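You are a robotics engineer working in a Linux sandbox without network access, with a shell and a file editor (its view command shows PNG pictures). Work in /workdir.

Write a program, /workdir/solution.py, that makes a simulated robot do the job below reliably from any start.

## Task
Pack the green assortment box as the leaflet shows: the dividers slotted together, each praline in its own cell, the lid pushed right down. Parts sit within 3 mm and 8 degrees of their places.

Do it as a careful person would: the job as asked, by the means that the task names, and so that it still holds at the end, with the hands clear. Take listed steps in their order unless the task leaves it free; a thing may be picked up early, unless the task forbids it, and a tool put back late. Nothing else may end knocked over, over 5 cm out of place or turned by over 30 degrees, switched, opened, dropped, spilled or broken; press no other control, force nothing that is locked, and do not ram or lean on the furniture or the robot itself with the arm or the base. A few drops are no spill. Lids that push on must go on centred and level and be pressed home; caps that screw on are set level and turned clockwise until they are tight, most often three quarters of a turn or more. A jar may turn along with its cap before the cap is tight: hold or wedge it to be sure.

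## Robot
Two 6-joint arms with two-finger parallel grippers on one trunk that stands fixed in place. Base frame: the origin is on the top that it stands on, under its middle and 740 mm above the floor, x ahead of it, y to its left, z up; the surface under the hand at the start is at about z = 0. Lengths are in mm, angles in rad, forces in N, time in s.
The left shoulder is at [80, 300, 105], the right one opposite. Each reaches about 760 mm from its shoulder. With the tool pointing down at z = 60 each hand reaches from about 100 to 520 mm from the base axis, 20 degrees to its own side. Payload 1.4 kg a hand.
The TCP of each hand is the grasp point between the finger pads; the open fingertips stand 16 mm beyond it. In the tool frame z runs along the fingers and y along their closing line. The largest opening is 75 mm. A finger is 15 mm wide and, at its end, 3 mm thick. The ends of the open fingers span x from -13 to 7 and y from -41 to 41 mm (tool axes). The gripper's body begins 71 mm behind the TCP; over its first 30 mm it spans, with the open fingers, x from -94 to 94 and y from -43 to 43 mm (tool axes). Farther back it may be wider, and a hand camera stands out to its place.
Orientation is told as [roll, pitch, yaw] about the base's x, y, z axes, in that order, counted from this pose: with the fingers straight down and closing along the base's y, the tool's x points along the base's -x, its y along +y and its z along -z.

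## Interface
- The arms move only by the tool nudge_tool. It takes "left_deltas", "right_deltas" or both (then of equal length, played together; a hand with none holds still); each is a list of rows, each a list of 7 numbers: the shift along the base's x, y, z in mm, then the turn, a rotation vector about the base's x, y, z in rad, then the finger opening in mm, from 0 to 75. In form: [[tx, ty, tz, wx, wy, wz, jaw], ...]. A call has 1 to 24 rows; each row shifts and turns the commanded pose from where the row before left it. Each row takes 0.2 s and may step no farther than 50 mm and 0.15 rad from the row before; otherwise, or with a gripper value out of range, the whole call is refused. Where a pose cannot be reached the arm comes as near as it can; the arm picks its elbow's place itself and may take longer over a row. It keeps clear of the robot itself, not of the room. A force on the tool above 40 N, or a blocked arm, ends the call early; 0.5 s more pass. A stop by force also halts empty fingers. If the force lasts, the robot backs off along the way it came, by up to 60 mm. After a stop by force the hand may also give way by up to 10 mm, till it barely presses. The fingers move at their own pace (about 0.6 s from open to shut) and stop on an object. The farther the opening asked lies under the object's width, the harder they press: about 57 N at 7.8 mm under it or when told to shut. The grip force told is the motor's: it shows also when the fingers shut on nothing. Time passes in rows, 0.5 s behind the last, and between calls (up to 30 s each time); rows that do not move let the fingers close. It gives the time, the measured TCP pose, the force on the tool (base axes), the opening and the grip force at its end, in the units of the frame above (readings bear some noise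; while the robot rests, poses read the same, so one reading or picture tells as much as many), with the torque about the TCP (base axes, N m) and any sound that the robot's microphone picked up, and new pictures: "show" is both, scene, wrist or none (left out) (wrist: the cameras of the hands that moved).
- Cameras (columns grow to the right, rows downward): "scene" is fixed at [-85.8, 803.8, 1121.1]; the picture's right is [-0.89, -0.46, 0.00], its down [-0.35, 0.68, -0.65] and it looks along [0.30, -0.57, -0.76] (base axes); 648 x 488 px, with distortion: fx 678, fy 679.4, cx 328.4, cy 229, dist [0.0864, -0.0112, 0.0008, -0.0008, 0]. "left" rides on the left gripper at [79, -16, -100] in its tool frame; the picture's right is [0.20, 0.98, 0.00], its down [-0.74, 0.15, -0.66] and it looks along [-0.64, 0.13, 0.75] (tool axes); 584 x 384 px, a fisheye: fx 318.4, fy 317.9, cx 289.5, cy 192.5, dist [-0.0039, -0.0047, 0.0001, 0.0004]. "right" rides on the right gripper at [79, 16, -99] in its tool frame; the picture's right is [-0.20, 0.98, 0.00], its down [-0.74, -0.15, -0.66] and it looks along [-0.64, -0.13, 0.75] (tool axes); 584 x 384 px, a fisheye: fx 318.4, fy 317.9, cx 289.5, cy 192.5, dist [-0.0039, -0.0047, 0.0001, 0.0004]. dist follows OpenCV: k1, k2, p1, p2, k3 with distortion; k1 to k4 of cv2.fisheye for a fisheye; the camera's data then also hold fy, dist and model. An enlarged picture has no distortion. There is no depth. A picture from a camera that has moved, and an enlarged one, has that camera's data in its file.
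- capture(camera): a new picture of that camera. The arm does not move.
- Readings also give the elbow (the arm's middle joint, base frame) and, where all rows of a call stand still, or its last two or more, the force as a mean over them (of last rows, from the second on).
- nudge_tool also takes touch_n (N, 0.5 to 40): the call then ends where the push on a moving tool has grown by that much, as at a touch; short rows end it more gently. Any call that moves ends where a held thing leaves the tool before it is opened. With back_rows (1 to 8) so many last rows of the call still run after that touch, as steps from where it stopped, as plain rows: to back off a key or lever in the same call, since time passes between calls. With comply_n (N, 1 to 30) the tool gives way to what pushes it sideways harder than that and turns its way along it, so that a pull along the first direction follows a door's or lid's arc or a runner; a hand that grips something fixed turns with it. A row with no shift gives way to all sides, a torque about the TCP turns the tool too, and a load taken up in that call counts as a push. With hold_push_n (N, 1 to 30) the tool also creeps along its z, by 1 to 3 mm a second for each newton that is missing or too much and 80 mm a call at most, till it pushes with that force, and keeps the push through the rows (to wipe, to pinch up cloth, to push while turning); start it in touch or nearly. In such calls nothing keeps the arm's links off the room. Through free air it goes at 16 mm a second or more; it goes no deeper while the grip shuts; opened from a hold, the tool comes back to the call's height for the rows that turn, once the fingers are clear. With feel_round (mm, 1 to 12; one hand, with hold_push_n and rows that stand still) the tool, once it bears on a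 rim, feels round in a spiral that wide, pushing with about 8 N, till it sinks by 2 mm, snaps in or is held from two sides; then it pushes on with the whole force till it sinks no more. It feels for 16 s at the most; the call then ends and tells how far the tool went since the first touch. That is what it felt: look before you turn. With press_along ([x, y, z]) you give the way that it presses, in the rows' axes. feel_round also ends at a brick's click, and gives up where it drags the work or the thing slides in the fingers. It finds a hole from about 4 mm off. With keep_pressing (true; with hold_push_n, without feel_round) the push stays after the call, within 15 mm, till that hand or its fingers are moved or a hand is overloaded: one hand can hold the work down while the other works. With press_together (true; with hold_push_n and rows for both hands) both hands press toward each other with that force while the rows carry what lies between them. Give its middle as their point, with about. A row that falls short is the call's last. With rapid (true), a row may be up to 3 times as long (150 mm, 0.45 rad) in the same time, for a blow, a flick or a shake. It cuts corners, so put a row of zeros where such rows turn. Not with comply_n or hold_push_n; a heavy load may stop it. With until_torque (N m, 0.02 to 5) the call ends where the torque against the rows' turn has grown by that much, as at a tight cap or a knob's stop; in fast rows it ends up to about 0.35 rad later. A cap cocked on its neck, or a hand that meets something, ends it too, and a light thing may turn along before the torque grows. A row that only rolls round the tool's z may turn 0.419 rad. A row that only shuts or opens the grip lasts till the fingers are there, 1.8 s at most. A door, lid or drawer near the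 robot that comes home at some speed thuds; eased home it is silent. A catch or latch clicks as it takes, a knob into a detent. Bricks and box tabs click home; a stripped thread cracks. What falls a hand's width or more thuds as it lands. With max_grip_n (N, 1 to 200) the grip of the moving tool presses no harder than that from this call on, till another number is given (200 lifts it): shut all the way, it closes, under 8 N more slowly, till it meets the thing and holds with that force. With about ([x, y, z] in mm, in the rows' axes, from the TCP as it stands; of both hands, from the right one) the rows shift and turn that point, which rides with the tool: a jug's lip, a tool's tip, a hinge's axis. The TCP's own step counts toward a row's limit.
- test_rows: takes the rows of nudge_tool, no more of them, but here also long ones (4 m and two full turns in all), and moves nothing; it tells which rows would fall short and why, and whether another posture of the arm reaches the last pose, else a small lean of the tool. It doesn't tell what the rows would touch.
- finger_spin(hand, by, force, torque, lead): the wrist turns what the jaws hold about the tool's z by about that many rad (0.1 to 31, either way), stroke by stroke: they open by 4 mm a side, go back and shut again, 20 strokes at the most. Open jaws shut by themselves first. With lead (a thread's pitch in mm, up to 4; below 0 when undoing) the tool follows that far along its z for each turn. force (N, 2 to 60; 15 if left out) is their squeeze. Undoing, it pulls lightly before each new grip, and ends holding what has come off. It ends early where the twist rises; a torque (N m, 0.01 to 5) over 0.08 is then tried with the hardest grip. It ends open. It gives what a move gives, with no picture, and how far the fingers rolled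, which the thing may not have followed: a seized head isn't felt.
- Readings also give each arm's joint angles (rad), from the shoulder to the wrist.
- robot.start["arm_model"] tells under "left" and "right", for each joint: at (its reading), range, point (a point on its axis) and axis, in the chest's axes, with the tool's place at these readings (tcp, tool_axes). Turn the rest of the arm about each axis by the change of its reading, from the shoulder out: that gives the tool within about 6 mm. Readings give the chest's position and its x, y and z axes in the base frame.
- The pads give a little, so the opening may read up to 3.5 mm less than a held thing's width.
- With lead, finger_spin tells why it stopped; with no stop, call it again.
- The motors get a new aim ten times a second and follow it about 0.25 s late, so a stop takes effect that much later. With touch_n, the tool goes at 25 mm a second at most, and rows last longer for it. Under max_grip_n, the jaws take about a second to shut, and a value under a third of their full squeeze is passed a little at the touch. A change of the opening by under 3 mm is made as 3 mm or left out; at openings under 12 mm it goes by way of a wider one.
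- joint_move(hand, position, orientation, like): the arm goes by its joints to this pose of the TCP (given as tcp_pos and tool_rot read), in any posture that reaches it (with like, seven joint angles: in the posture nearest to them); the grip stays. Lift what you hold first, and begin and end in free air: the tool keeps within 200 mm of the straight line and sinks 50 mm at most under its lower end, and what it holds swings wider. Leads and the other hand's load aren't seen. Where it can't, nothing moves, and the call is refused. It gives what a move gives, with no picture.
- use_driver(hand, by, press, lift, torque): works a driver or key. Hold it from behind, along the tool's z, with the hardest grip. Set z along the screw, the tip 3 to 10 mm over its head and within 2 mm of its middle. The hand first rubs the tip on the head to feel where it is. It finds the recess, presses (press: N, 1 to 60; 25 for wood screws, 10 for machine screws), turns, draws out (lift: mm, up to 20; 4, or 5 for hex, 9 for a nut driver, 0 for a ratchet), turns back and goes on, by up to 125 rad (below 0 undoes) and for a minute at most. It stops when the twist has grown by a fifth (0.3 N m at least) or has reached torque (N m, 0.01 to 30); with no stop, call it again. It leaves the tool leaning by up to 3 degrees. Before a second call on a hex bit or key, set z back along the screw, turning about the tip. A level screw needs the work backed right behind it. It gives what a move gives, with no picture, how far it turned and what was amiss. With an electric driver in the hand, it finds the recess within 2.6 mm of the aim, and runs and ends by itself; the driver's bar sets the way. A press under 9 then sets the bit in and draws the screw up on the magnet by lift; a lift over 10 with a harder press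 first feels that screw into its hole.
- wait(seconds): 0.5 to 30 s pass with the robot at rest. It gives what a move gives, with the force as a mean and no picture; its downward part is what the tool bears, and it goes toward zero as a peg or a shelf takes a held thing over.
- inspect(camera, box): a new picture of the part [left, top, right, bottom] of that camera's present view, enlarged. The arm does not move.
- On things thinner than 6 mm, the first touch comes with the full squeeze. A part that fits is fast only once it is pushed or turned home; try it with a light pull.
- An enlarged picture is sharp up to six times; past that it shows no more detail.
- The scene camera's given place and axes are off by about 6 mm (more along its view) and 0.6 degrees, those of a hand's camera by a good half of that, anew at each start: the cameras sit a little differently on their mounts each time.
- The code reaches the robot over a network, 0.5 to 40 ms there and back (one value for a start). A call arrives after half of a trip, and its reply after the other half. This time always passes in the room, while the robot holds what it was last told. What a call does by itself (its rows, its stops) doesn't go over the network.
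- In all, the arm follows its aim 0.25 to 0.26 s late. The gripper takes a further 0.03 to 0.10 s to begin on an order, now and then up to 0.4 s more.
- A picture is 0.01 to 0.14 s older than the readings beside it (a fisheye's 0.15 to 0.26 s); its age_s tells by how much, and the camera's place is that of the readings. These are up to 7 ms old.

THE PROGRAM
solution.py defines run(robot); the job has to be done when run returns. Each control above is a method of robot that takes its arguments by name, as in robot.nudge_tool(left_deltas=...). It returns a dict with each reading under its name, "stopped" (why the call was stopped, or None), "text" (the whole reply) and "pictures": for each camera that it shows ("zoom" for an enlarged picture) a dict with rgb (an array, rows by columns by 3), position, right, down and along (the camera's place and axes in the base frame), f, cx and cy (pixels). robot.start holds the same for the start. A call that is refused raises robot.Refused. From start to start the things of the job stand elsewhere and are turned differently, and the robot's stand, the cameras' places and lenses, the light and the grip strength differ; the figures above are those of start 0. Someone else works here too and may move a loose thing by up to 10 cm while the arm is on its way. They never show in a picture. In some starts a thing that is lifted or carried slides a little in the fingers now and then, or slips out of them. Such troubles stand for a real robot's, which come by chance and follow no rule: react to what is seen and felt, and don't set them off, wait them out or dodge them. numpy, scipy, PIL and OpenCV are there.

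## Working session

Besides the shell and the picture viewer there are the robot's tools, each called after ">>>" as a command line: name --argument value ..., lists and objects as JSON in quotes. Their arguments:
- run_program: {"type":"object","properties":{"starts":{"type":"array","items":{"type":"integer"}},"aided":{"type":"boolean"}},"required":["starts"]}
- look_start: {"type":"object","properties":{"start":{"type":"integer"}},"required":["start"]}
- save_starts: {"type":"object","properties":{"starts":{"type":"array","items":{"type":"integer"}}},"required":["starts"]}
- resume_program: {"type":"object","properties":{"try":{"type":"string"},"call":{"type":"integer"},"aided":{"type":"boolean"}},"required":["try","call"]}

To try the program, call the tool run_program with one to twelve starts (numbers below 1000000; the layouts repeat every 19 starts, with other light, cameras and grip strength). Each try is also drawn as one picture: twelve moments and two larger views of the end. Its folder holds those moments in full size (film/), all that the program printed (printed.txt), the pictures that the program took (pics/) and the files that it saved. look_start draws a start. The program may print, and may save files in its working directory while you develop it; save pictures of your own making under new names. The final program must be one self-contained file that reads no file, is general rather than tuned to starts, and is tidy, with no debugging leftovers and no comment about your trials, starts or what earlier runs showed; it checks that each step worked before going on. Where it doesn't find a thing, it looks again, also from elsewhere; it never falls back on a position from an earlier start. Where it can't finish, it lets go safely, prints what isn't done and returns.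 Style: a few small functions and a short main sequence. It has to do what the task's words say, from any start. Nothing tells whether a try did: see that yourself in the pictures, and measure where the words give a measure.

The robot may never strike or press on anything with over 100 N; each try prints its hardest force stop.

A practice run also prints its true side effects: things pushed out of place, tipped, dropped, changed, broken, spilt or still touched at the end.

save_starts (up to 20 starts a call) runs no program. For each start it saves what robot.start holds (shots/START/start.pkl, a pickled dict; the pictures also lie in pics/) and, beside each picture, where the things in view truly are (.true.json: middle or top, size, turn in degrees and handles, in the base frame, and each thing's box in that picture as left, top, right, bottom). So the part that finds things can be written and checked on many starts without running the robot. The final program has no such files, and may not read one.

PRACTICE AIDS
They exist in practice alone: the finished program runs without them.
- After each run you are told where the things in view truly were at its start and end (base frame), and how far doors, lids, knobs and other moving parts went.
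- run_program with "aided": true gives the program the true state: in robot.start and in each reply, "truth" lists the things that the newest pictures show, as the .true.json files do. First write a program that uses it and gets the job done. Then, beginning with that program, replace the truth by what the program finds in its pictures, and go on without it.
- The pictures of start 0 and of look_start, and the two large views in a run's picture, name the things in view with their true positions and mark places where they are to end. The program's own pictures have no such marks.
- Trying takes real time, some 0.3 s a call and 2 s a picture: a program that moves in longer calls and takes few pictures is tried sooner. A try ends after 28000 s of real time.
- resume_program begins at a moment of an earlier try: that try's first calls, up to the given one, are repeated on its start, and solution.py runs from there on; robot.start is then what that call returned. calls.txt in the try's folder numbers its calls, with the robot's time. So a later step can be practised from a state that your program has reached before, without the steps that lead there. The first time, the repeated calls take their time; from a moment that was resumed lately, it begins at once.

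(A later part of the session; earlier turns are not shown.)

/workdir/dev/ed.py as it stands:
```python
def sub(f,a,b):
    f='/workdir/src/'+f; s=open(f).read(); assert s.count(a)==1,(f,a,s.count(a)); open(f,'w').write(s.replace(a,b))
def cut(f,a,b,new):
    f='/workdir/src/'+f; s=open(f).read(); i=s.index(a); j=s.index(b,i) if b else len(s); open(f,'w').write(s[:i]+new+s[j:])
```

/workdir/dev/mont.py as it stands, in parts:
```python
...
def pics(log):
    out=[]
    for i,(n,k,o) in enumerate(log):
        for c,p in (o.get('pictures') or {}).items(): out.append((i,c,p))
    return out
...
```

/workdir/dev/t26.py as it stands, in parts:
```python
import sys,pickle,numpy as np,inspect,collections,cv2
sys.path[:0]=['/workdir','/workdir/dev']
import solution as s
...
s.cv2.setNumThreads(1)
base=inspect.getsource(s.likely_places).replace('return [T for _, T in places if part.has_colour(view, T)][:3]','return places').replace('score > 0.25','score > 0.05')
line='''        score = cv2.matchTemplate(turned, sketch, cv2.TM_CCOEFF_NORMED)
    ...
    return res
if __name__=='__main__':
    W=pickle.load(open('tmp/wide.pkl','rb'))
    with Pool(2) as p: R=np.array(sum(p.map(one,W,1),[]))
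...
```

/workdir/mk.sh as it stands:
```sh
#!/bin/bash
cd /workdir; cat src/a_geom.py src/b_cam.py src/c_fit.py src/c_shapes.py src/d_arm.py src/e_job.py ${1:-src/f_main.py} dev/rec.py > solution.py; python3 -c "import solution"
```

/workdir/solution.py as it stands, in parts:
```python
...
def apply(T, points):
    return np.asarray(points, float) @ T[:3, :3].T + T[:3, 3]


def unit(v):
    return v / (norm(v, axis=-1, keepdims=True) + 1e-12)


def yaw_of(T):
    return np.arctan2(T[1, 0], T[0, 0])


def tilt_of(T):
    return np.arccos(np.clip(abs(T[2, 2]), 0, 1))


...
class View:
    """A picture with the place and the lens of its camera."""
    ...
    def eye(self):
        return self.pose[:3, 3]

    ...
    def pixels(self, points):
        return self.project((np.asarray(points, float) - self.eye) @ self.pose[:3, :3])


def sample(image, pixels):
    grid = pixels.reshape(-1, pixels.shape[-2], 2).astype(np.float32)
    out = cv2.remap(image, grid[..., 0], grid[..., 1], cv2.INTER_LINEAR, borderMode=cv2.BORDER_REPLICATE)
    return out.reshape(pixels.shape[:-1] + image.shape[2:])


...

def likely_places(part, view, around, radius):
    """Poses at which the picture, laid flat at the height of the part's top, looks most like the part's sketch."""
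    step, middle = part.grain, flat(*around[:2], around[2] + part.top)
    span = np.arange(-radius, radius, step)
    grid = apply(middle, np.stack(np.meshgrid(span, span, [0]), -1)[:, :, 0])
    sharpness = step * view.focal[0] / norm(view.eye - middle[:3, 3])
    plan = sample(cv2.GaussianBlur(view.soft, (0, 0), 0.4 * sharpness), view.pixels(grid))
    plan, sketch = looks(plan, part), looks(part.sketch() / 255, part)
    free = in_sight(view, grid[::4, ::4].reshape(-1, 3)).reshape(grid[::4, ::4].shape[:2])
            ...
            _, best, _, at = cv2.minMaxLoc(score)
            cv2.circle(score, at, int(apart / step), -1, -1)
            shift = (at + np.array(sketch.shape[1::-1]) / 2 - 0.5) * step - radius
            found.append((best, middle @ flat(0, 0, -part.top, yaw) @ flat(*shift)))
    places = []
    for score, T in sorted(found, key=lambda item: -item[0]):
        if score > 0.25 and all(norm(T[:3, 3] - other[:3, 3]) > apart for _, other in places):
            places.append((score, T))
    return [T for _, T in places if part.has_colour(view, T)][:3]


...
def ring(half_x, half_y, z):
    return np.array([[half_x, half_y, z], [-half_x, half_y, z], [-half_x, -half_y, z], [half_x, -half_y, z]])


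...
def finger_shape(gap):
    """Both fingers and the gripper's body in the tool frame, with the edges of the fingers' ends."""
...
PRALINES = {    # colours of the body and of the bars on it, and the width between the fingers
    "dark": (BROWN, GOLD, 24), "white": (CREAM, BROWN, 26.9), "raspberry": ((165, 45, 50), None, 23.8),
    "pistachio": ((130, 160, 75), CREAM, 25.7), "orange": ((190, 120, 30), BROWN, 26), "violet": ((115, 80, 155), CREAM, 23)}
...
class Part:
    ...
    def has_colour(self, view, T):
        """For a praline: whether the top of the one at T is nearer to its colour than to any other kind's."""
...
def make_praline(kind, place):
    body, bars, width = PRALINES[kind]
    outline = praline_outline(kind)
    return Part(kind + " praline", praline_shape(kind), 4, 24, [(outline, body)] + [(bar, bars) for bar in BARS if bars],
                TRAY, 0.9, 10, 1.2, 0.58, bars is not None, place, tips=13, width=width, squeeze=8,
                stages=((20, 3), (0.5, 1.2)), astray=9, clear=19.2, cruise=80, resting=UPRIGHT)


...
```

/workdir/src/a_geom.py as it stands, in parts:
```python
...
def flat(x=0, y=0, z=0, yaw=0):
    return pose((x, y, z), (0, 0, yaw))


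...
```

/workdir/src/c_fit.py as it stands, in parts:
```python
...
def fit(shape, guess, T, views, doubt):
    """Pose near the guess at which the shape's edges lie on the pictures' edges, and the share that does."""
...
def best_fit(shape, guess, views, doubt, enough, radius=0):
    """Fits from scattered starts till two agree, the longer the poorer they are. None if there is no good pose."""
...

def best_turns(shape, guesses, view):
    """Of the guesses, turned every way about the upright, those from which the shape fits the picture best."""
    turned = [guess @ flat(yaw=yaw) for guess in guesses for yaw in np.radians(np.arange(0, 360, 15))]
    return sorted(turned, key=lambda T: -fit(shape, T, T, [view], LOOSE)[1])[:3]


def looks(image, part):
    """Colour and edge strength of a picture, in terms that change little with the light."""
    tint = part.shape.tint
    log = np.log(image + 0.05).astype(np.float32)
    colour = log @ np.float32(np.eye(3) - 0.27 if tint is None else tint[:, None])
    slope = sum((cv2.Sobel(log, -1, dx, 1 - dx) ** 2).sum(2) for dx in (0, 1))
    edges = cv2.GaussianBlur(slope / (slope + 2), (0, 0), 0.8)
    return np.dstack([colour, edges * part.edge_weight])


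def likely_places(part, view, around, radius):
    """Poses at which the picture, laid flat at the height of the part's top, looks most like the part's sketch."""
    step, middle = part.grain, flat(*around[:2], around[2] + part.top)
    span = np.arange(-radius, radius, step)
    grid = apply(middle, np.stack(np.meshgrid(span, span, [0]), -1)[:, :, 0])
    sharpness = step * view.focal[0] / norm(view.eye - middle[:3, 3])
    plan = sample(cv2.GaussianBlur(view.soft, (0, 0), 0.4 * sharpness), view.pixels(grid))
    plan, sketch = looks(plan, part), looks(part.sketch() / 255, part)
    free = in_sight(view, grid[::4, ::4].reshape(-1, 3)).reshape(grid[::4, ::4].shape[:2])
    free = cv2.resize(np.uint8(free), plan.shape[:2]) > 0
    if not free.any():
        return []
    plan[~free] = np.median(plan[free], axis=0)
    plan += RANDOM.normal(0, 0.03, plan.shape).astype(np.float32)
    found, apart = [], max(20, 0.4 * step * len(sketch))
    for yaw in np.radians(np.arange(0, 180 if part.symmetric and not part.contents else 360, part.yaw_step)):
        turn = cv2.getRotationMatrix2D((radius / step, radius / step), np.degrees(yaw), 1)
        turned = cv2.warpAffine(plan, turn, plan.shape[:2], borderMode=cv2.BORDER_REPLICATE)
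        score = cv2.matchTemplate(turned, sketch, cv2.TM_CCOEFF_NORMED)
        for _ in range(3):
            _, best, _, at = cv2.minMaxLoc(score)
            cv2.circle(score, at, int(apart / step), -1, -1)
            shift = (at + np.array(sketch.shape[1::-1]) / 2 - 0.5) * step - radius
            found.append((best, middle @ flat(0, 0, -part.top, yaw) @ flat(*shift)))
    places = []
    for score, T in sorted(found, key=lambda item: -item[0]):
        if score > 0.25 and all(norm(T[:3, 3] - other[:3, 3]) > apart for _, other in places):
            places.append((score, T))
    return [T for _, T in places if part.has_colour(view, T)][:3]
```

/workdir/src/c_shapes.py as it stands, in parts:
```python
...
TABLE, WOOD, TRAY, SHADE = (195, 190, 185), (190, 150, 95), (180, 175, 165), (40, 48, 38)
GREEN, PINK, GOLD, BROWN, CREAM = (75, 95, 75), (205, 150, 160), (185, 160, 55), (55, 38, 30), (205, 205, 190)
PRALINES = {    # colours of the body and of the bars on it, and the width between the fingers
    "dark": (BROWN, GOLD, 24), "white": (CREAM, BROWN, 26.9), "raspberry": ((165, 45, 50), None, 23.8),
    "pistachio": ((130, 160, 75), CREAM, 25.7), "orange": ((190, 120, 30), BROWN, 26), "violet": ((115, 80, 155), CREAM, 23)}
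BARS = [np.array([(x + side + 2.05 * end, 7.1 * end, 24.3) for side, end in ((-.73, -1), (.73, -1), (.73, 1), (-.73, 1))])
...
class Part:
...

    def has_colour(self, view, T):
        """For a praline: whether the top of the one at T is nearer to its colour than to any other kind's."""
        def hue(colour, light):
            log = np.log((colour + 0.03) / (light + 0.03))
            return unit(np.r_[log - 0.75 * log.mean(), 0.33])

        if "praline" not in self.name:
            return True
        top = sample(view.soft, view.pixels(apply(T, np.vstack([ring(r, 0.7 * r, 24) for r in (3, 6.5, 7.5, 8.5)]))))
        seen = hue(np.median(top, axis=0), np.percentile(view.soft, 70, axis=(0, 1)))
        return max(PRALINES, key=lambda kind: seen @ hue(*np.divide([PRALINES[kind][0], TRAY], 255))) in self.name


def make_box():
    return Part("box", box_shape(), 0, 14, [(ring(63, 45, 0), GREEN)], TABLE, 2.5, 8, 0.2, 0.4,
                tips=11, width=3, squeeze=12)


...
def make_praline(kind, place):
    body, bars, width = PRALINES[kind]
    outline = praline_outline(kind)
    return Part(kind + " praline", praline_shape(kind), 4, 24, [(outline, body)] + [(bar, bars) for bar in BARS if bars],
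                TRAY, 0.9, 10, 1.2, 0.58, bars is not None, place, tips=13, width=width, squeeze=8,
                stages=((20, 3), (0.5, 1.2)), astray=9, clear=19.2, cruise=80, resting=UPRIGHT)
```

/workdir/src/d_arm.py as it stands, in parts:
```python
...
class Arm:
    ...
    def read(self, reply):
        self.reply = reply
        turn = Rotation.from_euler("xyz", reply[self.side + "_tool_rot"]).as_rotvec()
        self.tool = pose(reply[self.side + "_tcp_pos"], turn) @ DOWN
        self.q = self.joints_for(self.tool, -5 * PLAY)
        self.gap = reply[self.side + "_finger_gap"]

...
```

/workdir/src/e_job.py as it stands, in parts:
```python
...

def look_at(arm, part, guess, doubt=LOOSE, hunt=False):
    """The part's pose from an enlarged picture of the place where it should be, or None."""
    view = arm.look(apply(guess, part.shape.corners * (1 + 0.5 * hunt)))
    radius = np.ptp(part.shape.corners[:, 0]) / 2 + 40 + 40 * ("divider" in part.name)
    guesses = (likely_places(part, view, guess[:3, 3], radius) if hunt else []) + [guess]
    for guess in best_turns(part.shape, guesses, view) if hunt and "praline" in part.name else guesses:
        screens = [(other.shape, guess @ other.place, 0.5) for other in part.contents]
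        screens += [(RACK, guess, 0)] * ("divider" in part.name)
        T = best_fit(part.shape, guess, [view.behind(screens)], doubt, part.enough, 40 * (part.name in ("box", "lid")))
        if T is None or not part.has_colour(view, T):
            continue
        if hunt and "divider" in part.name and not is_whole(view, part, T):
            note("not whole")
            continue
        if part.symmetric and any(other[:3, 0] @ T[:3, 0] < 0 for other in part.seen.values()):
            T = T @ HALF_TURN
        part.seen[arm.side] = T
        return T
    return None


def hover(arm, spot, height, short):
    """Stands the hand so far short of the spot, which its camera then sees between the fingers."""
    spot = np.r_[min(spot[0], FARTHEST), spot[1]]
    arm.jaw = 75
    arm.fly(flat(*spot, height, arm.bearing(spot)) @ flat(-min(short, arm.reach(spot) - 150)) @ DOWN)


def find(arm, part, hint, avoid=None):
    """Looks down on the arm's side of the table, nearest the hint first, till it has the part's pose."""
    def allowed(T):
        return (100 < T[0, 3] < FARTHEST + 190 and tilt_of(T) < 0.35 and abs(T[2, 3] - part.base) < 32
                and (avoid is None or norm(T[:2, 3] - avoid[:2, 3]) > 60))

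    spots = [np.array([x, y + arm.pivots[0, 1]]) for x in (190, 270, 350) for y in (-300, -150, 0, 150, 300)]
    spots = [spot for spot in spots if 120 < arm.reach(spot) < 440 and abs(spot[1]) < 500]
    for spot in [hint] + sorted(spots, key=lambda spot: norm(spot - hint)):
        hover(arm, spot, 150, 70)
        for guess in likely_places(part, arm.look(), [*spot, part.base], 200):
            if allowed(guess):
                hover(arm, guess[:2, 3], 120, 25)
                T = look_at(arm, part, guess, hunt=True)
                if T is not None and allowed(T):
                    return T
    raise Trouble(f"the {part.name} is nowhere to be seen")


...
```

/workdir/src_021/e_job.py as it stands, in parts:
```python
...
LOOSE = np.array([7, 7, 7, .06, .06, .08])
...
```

```bash
cd /workdir; cat > dev/t27.py <<'E'
import sys,pickle,numpy as np,inspect,collections,cv2
sys.path[:0]=['/workdir','/workdir/dev']
import solution as s
from multiprocessing import Pool
s.note=lambda *a:None
s.cv2.setNumThreads(1)
base=inspect.getsource(s.likely_places).replace('return [T for _, T in places if part.has_colour(view, T)][:3]','return places')
exec(base.replace('likely_places','f0'),s.__dict__)
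def mk(kind,ew,white):
    P=s.make_praline(kind,np.eye(4)); P.edge_weight=ew
    if kind=='white': P.patches=[(P.patches[0][0],white[0])]+[(o,white[1]) for o,_ in P.patches[1:]]
    return P
V=eval(sys.argv[1])
def hue(colour, light):
    log = np.log((colour + 0.03) / (light + 0.03)); return s.unit(np.r_[log - 0.75 * log.mean(), 0.33])
def one(w):
    d,i,pic,pose,tool,gap,spot,tg=w; res=[]
    v=s.View(pic); v.pose=pose; v.screens=[(s.finger_shape(gap),tool,0.8)]
    for kind,(c,yaw) in tg.items():
      for name,(ew,white,kinds) in enumerate(V):
        if kinds and kind not in kinds: continue
        rows=[]
        for sc,T in s.f0(mk(kind,ew,white),v,[*spot[:2],4],200)[:10]:
            top = s.sample(v.soft, v.pixels(s.apply(T, np.vstack([s.ring(r, 0.7 * r, 24) for r in (3, 6.5, 7.5, 8.5)]))))
            seen = hue(np.median(top, axis=0), np.percentile(v.soft, 70, axis=(0, 1)))
            cos={k:seen@hue(*np.divide([s.PRALINES[k][0], s.TRAY], 255)) for k in s.PRALINES}
            rows.append((np.hypot(*(T[:2,3]-c[:2])),sc+cos[kind]-max(cos.values())))
        rows.sort(key=lambda r:-r[1]); lim=25 if kind=='white' else 35
        j=[n for n,r in enumerate(rows) if r[0]<lim]
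        res.append((name,list(s.PRALINES).index(kind),j[0] if j else 99,rows[j[0]][1] if j else 0,max([r[1] for r in rows if r[0]>lim]+[0]),rows[j[0]][0] if j else 0))
    return res
if __name__=='__main__':
    W=pickle.load(open('tmp/wide.pkl','rb'))
    with Pool(2) as p: R=np.array(sum(p.map(one,W,1),[]))
    for n in range(len(V)):
      for k,kind in enumerate(s.PRALINES):
        r=R[(R[:,0]==n)&(R[:,1]==k)]
        if len(r): print(n,kind,(r[:,2]>0).sum(),(r[:,2]>2).sum(),len(r),'true %.2f (min %.2f) false %.2f  dist %.0f'%(np.median(r[:,3]),np.percentile(r[:,3],5),np.median(r[:,4]),np.percentile(r[:,5],90)))
E
time python3 dev/t27.py "[(0.4,((235,235,220),(150,140,130)),()),(0.6,((235,235,220),(150,140,130)),()),(0.4,((225,225,210),(150,140,130)),('white',)),(0.4,((225,225,210),(120,110,100)),('white',)),(0.25,((235,235,220),(150,140,130)),('white',))]"
```

```text
0 dark 0 0 42 true 0.70 (min 0.65) false 0.35  dist 20
0 white 1 0 40 true 0.49 (min 0.29) false 0.26  dist 16
0 raspberry 0 0 27 true 0.71 (min 0.66) false 0.32  dist 27
0 pistachio 0 0 63 true 0.56 (min 0.51) false 0.31  dist 28
0 orange 0 0 33 true 0.74 (min 0.70) false 0.46  dist 23
0 violet 0 0 58 true 0.60 (min 0.53) false 0.00  dist 24
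1 dark 0 0 42 true 0.69 (min 0.65) false 0.31  dist 19
1 white 8 4 40 true 0.54 (min 0.30) false 0.36  dist 16
1 raspberry 0 0 27 true 0.70 (min 0.64) false 0.32  dist 27
1 pistachio 0 0 63 true 0.54 (min 0.50) false 0.30  dist 27
1 orange 0 0 33 true 0.73 (min 0.69) false 0.45  dist 23
1 violet 0 0 58 true 0.61 (min 0.53) false 0.00  dist 17
2 white 5 0 40 true 0.49 (min 0.27) false 0.29  dist 16
3 white 9 7 40 true 0.49 (min 0.25) false 0.35  dist 17
4 white 1 1 40 true 0.43 (min 0.32) false 0.00  dist 16
real	3m51.956s
user	6m49.555s
sys	0m45.875s
```

```bash
cd /workdir; python3 - <<'E'
import sys; sys.path.insert(0,'dev')
from ed import *
sub('c_shapes.py','"white": (CREAM, BROWN, 26.9), "raspberry": ((165, 45, 50), None, 23.8),\n    "pistachio": ((130, 160, 75), CREAM, 25.7), "orange"','"white": ((235, 235, 220), (150, 140, 130), 26.9),\n    "raspberry": ((165, 45, 50), None, 23.8), "pistachio": ((130, 160, 75), CREAM, 25.7),\n    "orange"')
sub('c_shapes.py','TRAY, 0.9, 10, 1.2,','TRAY, 0.9, 10, 0.35,')
cut('c_shapes.py','    def has_colour','def make_box','''    def off_colour(self, view, T):
        """For a praline: by how much the top of the one at T is nearer to another kind's colour than to its own."""
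        def hue(colour, light):
            log = np.log((colour + 0.03) / (light + 0.03))
            return unit(np.r_[log - 0.75 * log.mean(), 0.33])

        if "praline" not in self.name:
            return 0
        top = sample(view.soft, view.pixels(apply(T, np.vstack([ring(r, 0.7 * r, 24) for r in (3, 6.5, 7.5, 8.5)]))))
        seen = hue(np.median(top, axis=0), np.percentile(view.soft, 70, axis=(0, 1)))
        likeness = {kind: seen @ hue(*np.divide([PRALINES[kind][0], TRAY], 255)) for kind in PRALINES}
        return max(likeness.values()) - likeness[self.name.split()[0]]


''')
cut('c_fit.py','''    places = []
    for score, T in sorted(found''',None,'''    places = []
    for score, T in sorted(found, key=lambda item: -item[0]):
        if score > 0.25 and all(norm(T[:3, 3] - other[:3, 3]) > apart for _, other in places):
            places.append((score - part.off_colour(view, T), T))
    return [T for score, T in sorted(places, key=lambda item: -item[0])[:3] if score > 0.2]
''')
sub('e_job.py','not part.has_colour(view, T)','part.off_colour(view, T)')
E
./mk.sh; cat > dev/mkhunt.py <<'E'
import sys,pickle,glob,numpy as np
sys.path[:0]=['/workdir','/workdir/dev']
import solution as s
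from mont import pics
parts=[s.make_praline(k,np.eye(4)) for k in s.PRALINES]; N={len(p.shape.points) for p in parts}; out=[]
for d in sorted(sum([glob.glob('runs/%s*'%p) for p in ('022','023','032','033')],[])):
    log=pickle.load(open(d+'/log.pkl','rb')); pc=pics(log[1:]); _,fits=pickle.load(open(d+'/fits.pkl','rb')); seen={}
    for f in fits:
        n,guess,T,q,vs=f
        if n in N and len(vs)==1 and s.tilt_of(guess)<1e-6: seen.setdefault(vs[0][0],[]).append(f)
    cnt={}
    for idx,fs in seen.items():
        n,guess,T,q,vs=max(fs,key=lambda f:f[3]); i,c,p=pc[idx]
        t=min([t for t in log[i+1][2]['truth'] if 'praline' in t['name'] and 'tray' not in t['name']],key=lambda t:np.hypot(*(np.array(t['centre'][:2])-T[:2,3])))
        part=[p_ for p_ in parts if p_.name==t['name']][0]
        if len(part.shape.points)!=n or np.hypot(*(np.array(t['centre'][:2])-T[:2,3]))>30: continue
        cnt[t['name']]=cnt.get(t['name'],0)+1
        if cnt[t['name']]<=4: out.append((d[5:],idx,t,p,vs[0][1],fs[-1][1],T,q))
pickle.dump(out,open('tmp/hunt.pkl','wb')); print(len(out))
E
python3 dev/mkhunt.py; cat > dev/t28.py <<'E'
import sys,pickle,numpy as np
sys.path[:0]=['/workdir','/workdir/dev']
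import solution as s
from multiprocessing import Pool
s.cv2.setNumThreads(1)
parts={k+' praline':s.make_praline(k,np.eye(4)) for k in s.PRALINES}
def one(h):
    d,idx,t,p,pose,guess,T0,q0=h; part=parts[t['name']]; m=180 if part.symmetric else 360
    v=s.View(p); v.pose=pose; v.screens=[]
    res=[]; s.note=lambda k,*a: res.append(a) if k=='fit' else None
    def rate(g):
        s.best_fit(part.shape,g,[v],s.LOOSE,0); T,q=res[-1][2],res[-1][4]
        return (round(q,2),round((np.degrees(s.yaw_of(T))-t['yaw']+m/2)%m-m/2),round(np.hypot(*(T[:2,3]-t['centre'][:2]))),round(float(part.off_colour(v,T)),2))
    pl=s.likely_places(part,v,guess[:3,3],53)
    return d,idx,t['name'][:5],round(q0,2),[rate(g) for g in pl[:2]],[rate(g) for g in s.best_turns(part.shape,pl+[guess],v)]
if __name__=='__main__':
    H=pickle.load(open('tmp/hunt.pkl','rb'))
    with Pool(2) as p: R=p.map(one,H,4)
    pickle.dump(R,open('tmp/hunt_res.pkl','wb'))
E
timeout 570 python3 dev/t28.py; ls -la tmp/hunt_res.pkl
```

```text
494
-rw-r--r-- 1 agent agent 101280 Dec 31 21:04 tmp/hunt_res.pkl
```

```bash
cd /workdir; python3 - <<'E'
import pickle
R=pickle.load(open('tmp/hunt_res.pkl','rb'))
ok=lambda r:r[0]>0.59 and r[3]==0
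def first(l): return next((r for r in l if ok(r)),None)
def best(l): return max([r for r in l if ok(r)],key=lambda r:r[0],default=None)
for name,f in {'template first':lambda a,b:first(a),'turn first':lambda a,b:first(b),'turn best':lambda a,b:best(b),'all best':lambda a,b:best(a+b),'t1+2 best':lambda a,b:best(a[:1]+b[:2])}.items():
    res=[(r,f(r[4],r[5])) for r in R]
    print(name,'none',sum(x is None for _,x in res),'wrong',sum(x is not None and abs(x[1])>8 for _,x in res))
for r in R:
    x=best(r[4]+r[5])
    if x is None and r[3]>0.5 or x and abs(x[1])>8: print(r[:4],[tuple(map(float,a)) for a in r[4]],[tuple(map(float,a)) for a in r[5]])
import numpy as np
print(np.percentile([x[0] for r in R for x in [best(r[4]+r[5])] if x and abs(x[1])<=8],[0,1,5,25,50]))
print(sorted([(float(x[0]),r[2]) for r in R for x in r[4]+r[5] if abs(x[1])>15 and x[3]==0])[-12:])
E
```

```text
template first none 16 wrong 12
turn first none 10 wrong 4
turn best none 10 wrong 2
all best none 10 wrong 1
t1+2 best none 10 wrong 1
('022_start4', 101, 'raspb', np.float64(0.98)) [(0.45, -99.0, 23.0, 0.0)] [(0.53, 43.0, 17.0, 0.0), (0.56, 33.0, 20.0, 0.0), (0.49, 55.0, 18.0, 0.0)]
('022_start8', 72, 'raspb', np.float64(0.98)) [(0.48, -92.0, 18.0, 0.14)] [(0.56, 41.0, 14.0, 0.0), (0.56, 44.0, 14.0, 0.0), (0.51, 61.0, 11.0, 0.0)]
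('023_start18', 89, 'white', np.float64(0.73)) [(0.73, 2.0, 5.0, 0.0)] [(0.78, -83.0, 4.0, 0.0), (0.78, -83.0, 4.0, 0.0), (0.76, -82.0, 4.0, 0.0)]
('032_start4', 72, 'raspb', np.float64(0.57)) [(0.49, -100.0, 25.0, 0.0)] [(0.57, 70.0, 23.0, 0.0), (0.53, 41.0, 18.0, 0.0), (0.48, 53.0, 18.0, 0.0)]
[0.72  0.73  0.77  0.845 0.91 ]
[(0.67, 'pista'), (0.69, 'white'), (0.7, 'pista'), (0.71, 'pista'), (0.73, 'dark '), (0.73, 'pista'), (0.74, 'pista'), (0.76, 'white'), (0.78, 'white'), (0.78, 'white'), (0.8, 'white'), (0.8, 'white')]
```

```bash
cd /workdir; python3 - <<'E'
import sys; sys.path.insert(0,'dev')
from ed import *
cut('c_fit.py','def best_turns(','def looks(image, part):','')
sub('e_job.py','''def look_at(arm''','''def turn_of_bars(view, T):
    """By how much the bars on the praline at T are turned, from the direction in which its top is striped."""
    disc = np.array([(x, y, 24) for x in range(-14, 15) for y in range(-14, 15) if np.hypot(x, y) < 15]) * [.5, .5, 1]
    top = sample(view.soft, view.pixels(apply(T, disc)))
    turns = np.radians(np.arange(-90, 90, 2))
    waves = np.exp(2j * np.pi / 4.32 * disc[:, :2] @ [np.cos(turns - 0.28), np.sin(turns - 0.28)])
    return turns[norm(waves.T @ (top - top.mean(0)), axis=1).argmax()]


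def praline_poses(part, view, guesses):
    """The likeliest poses near guesses that may be turned wrongly, or may have taken its side for its top."""
    turns = [0] if part.symmetric else np.radians(np.arange(0, 360, 15))
    starts = [flat(*share * (T - view.pose)[:2, 3]) @ T @ flat(yaw=turn)
              for T in guesses for share in (0, 0.06, 0.12) for turn in turns]
    fits = sorted((fit(part.shape, T, T, [view], LOOSE) for T in starts), key=lambda result: -result[1])
    return [T @ flat(yaw=turn_of_bars(view, T) * part.symmetric) for T, _ in fits if not part.off_colour(view, T)][:3]


def look_at(arm''')
sub('e_job.py','best_turns(part.shape, guesses, view)','praline_poses(part, view, guesses)')
E
./mk.sh; python3 - <<'E'
s=open('/workdir/dev/t28.py').read()
s=s.replace("[rate(g) for g in pl[:2]],[rate(g) for g in s.best_turns(part.shape,pl+[guess],v)]","[],[rate(g) for g in s.praline_poses(part,v,pl+[guess])[:1]]")
open('/workdir/dev/t28.py','w').write(s)
E
time timeout 570 python3 dev/t28.py; cat > dev/t29.py <<'E'
import pickle,numpy as np
R=pickle.load(open('tmp/hunt_res.pkl','rb'))
for r in R:
    x=r[5][0] if r[5] else None
    if x is None or x[0]<0.72 or abs(x[1])>6 or x[3]: print(r[:3],float(r[3]),x and tuple(map(float,x)))
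E
python3 dev/t29.py
```

```text
('022_start0', 99, 'white') 0.31 (0.36, 53.0, 37.0, 0.0)
('022_start2', 133, 'pista') 0.27 None
('022_start5', 91, 'white') 0.29 (0.23, -63.0, 65.0, 0.0)
('023_start18', 127, 'pista') 0.69 (0.69, 2.0, 5.0, 0.0)
('023_start18', 131, 'pista') 0.71 (0.69, 2.0, 6.0, 0.0)
('032_start18', 122, 'pista') 0.7 (0.7, 1.0, 5.0, 0.0)
('033_start45', 104, 'white') 0.31 (0.24, -37.0, 60.0, 0.0)
('033_start50', 87, 'white') 0.26 (0.21, -3.0, 53.0, 0.0)
real	5m40.702s
user	11m6.012s
sys	0m9.238s
```

```bash
cd /workdir; python3 - <<'E'
import sys; sys.path.insert(0,'dev')
from ed import *
sub('e_job.py','    for spot in [hint] + sorted(spots, key=lambda spot: norm(spot - hint)):','    for count, spot in enumerate([hint] + sorted(spots, key=lambda spot: norm(spot - hint))):')
sub('e_job.py','hover(arm, guess[:2, 3], 120, 25)','hover(arm, guess[:2, 3], 120, 25 + 12 * (count % 3))')
sub('c_shapes.py','0.9, 10, 0.35, 0.58,','0.9, 10, 0.35, 0.6,')
E
./mk.sh; grep -n "has_colour" src/*.py; cp -r src src_034
```

```text
(no output)
```

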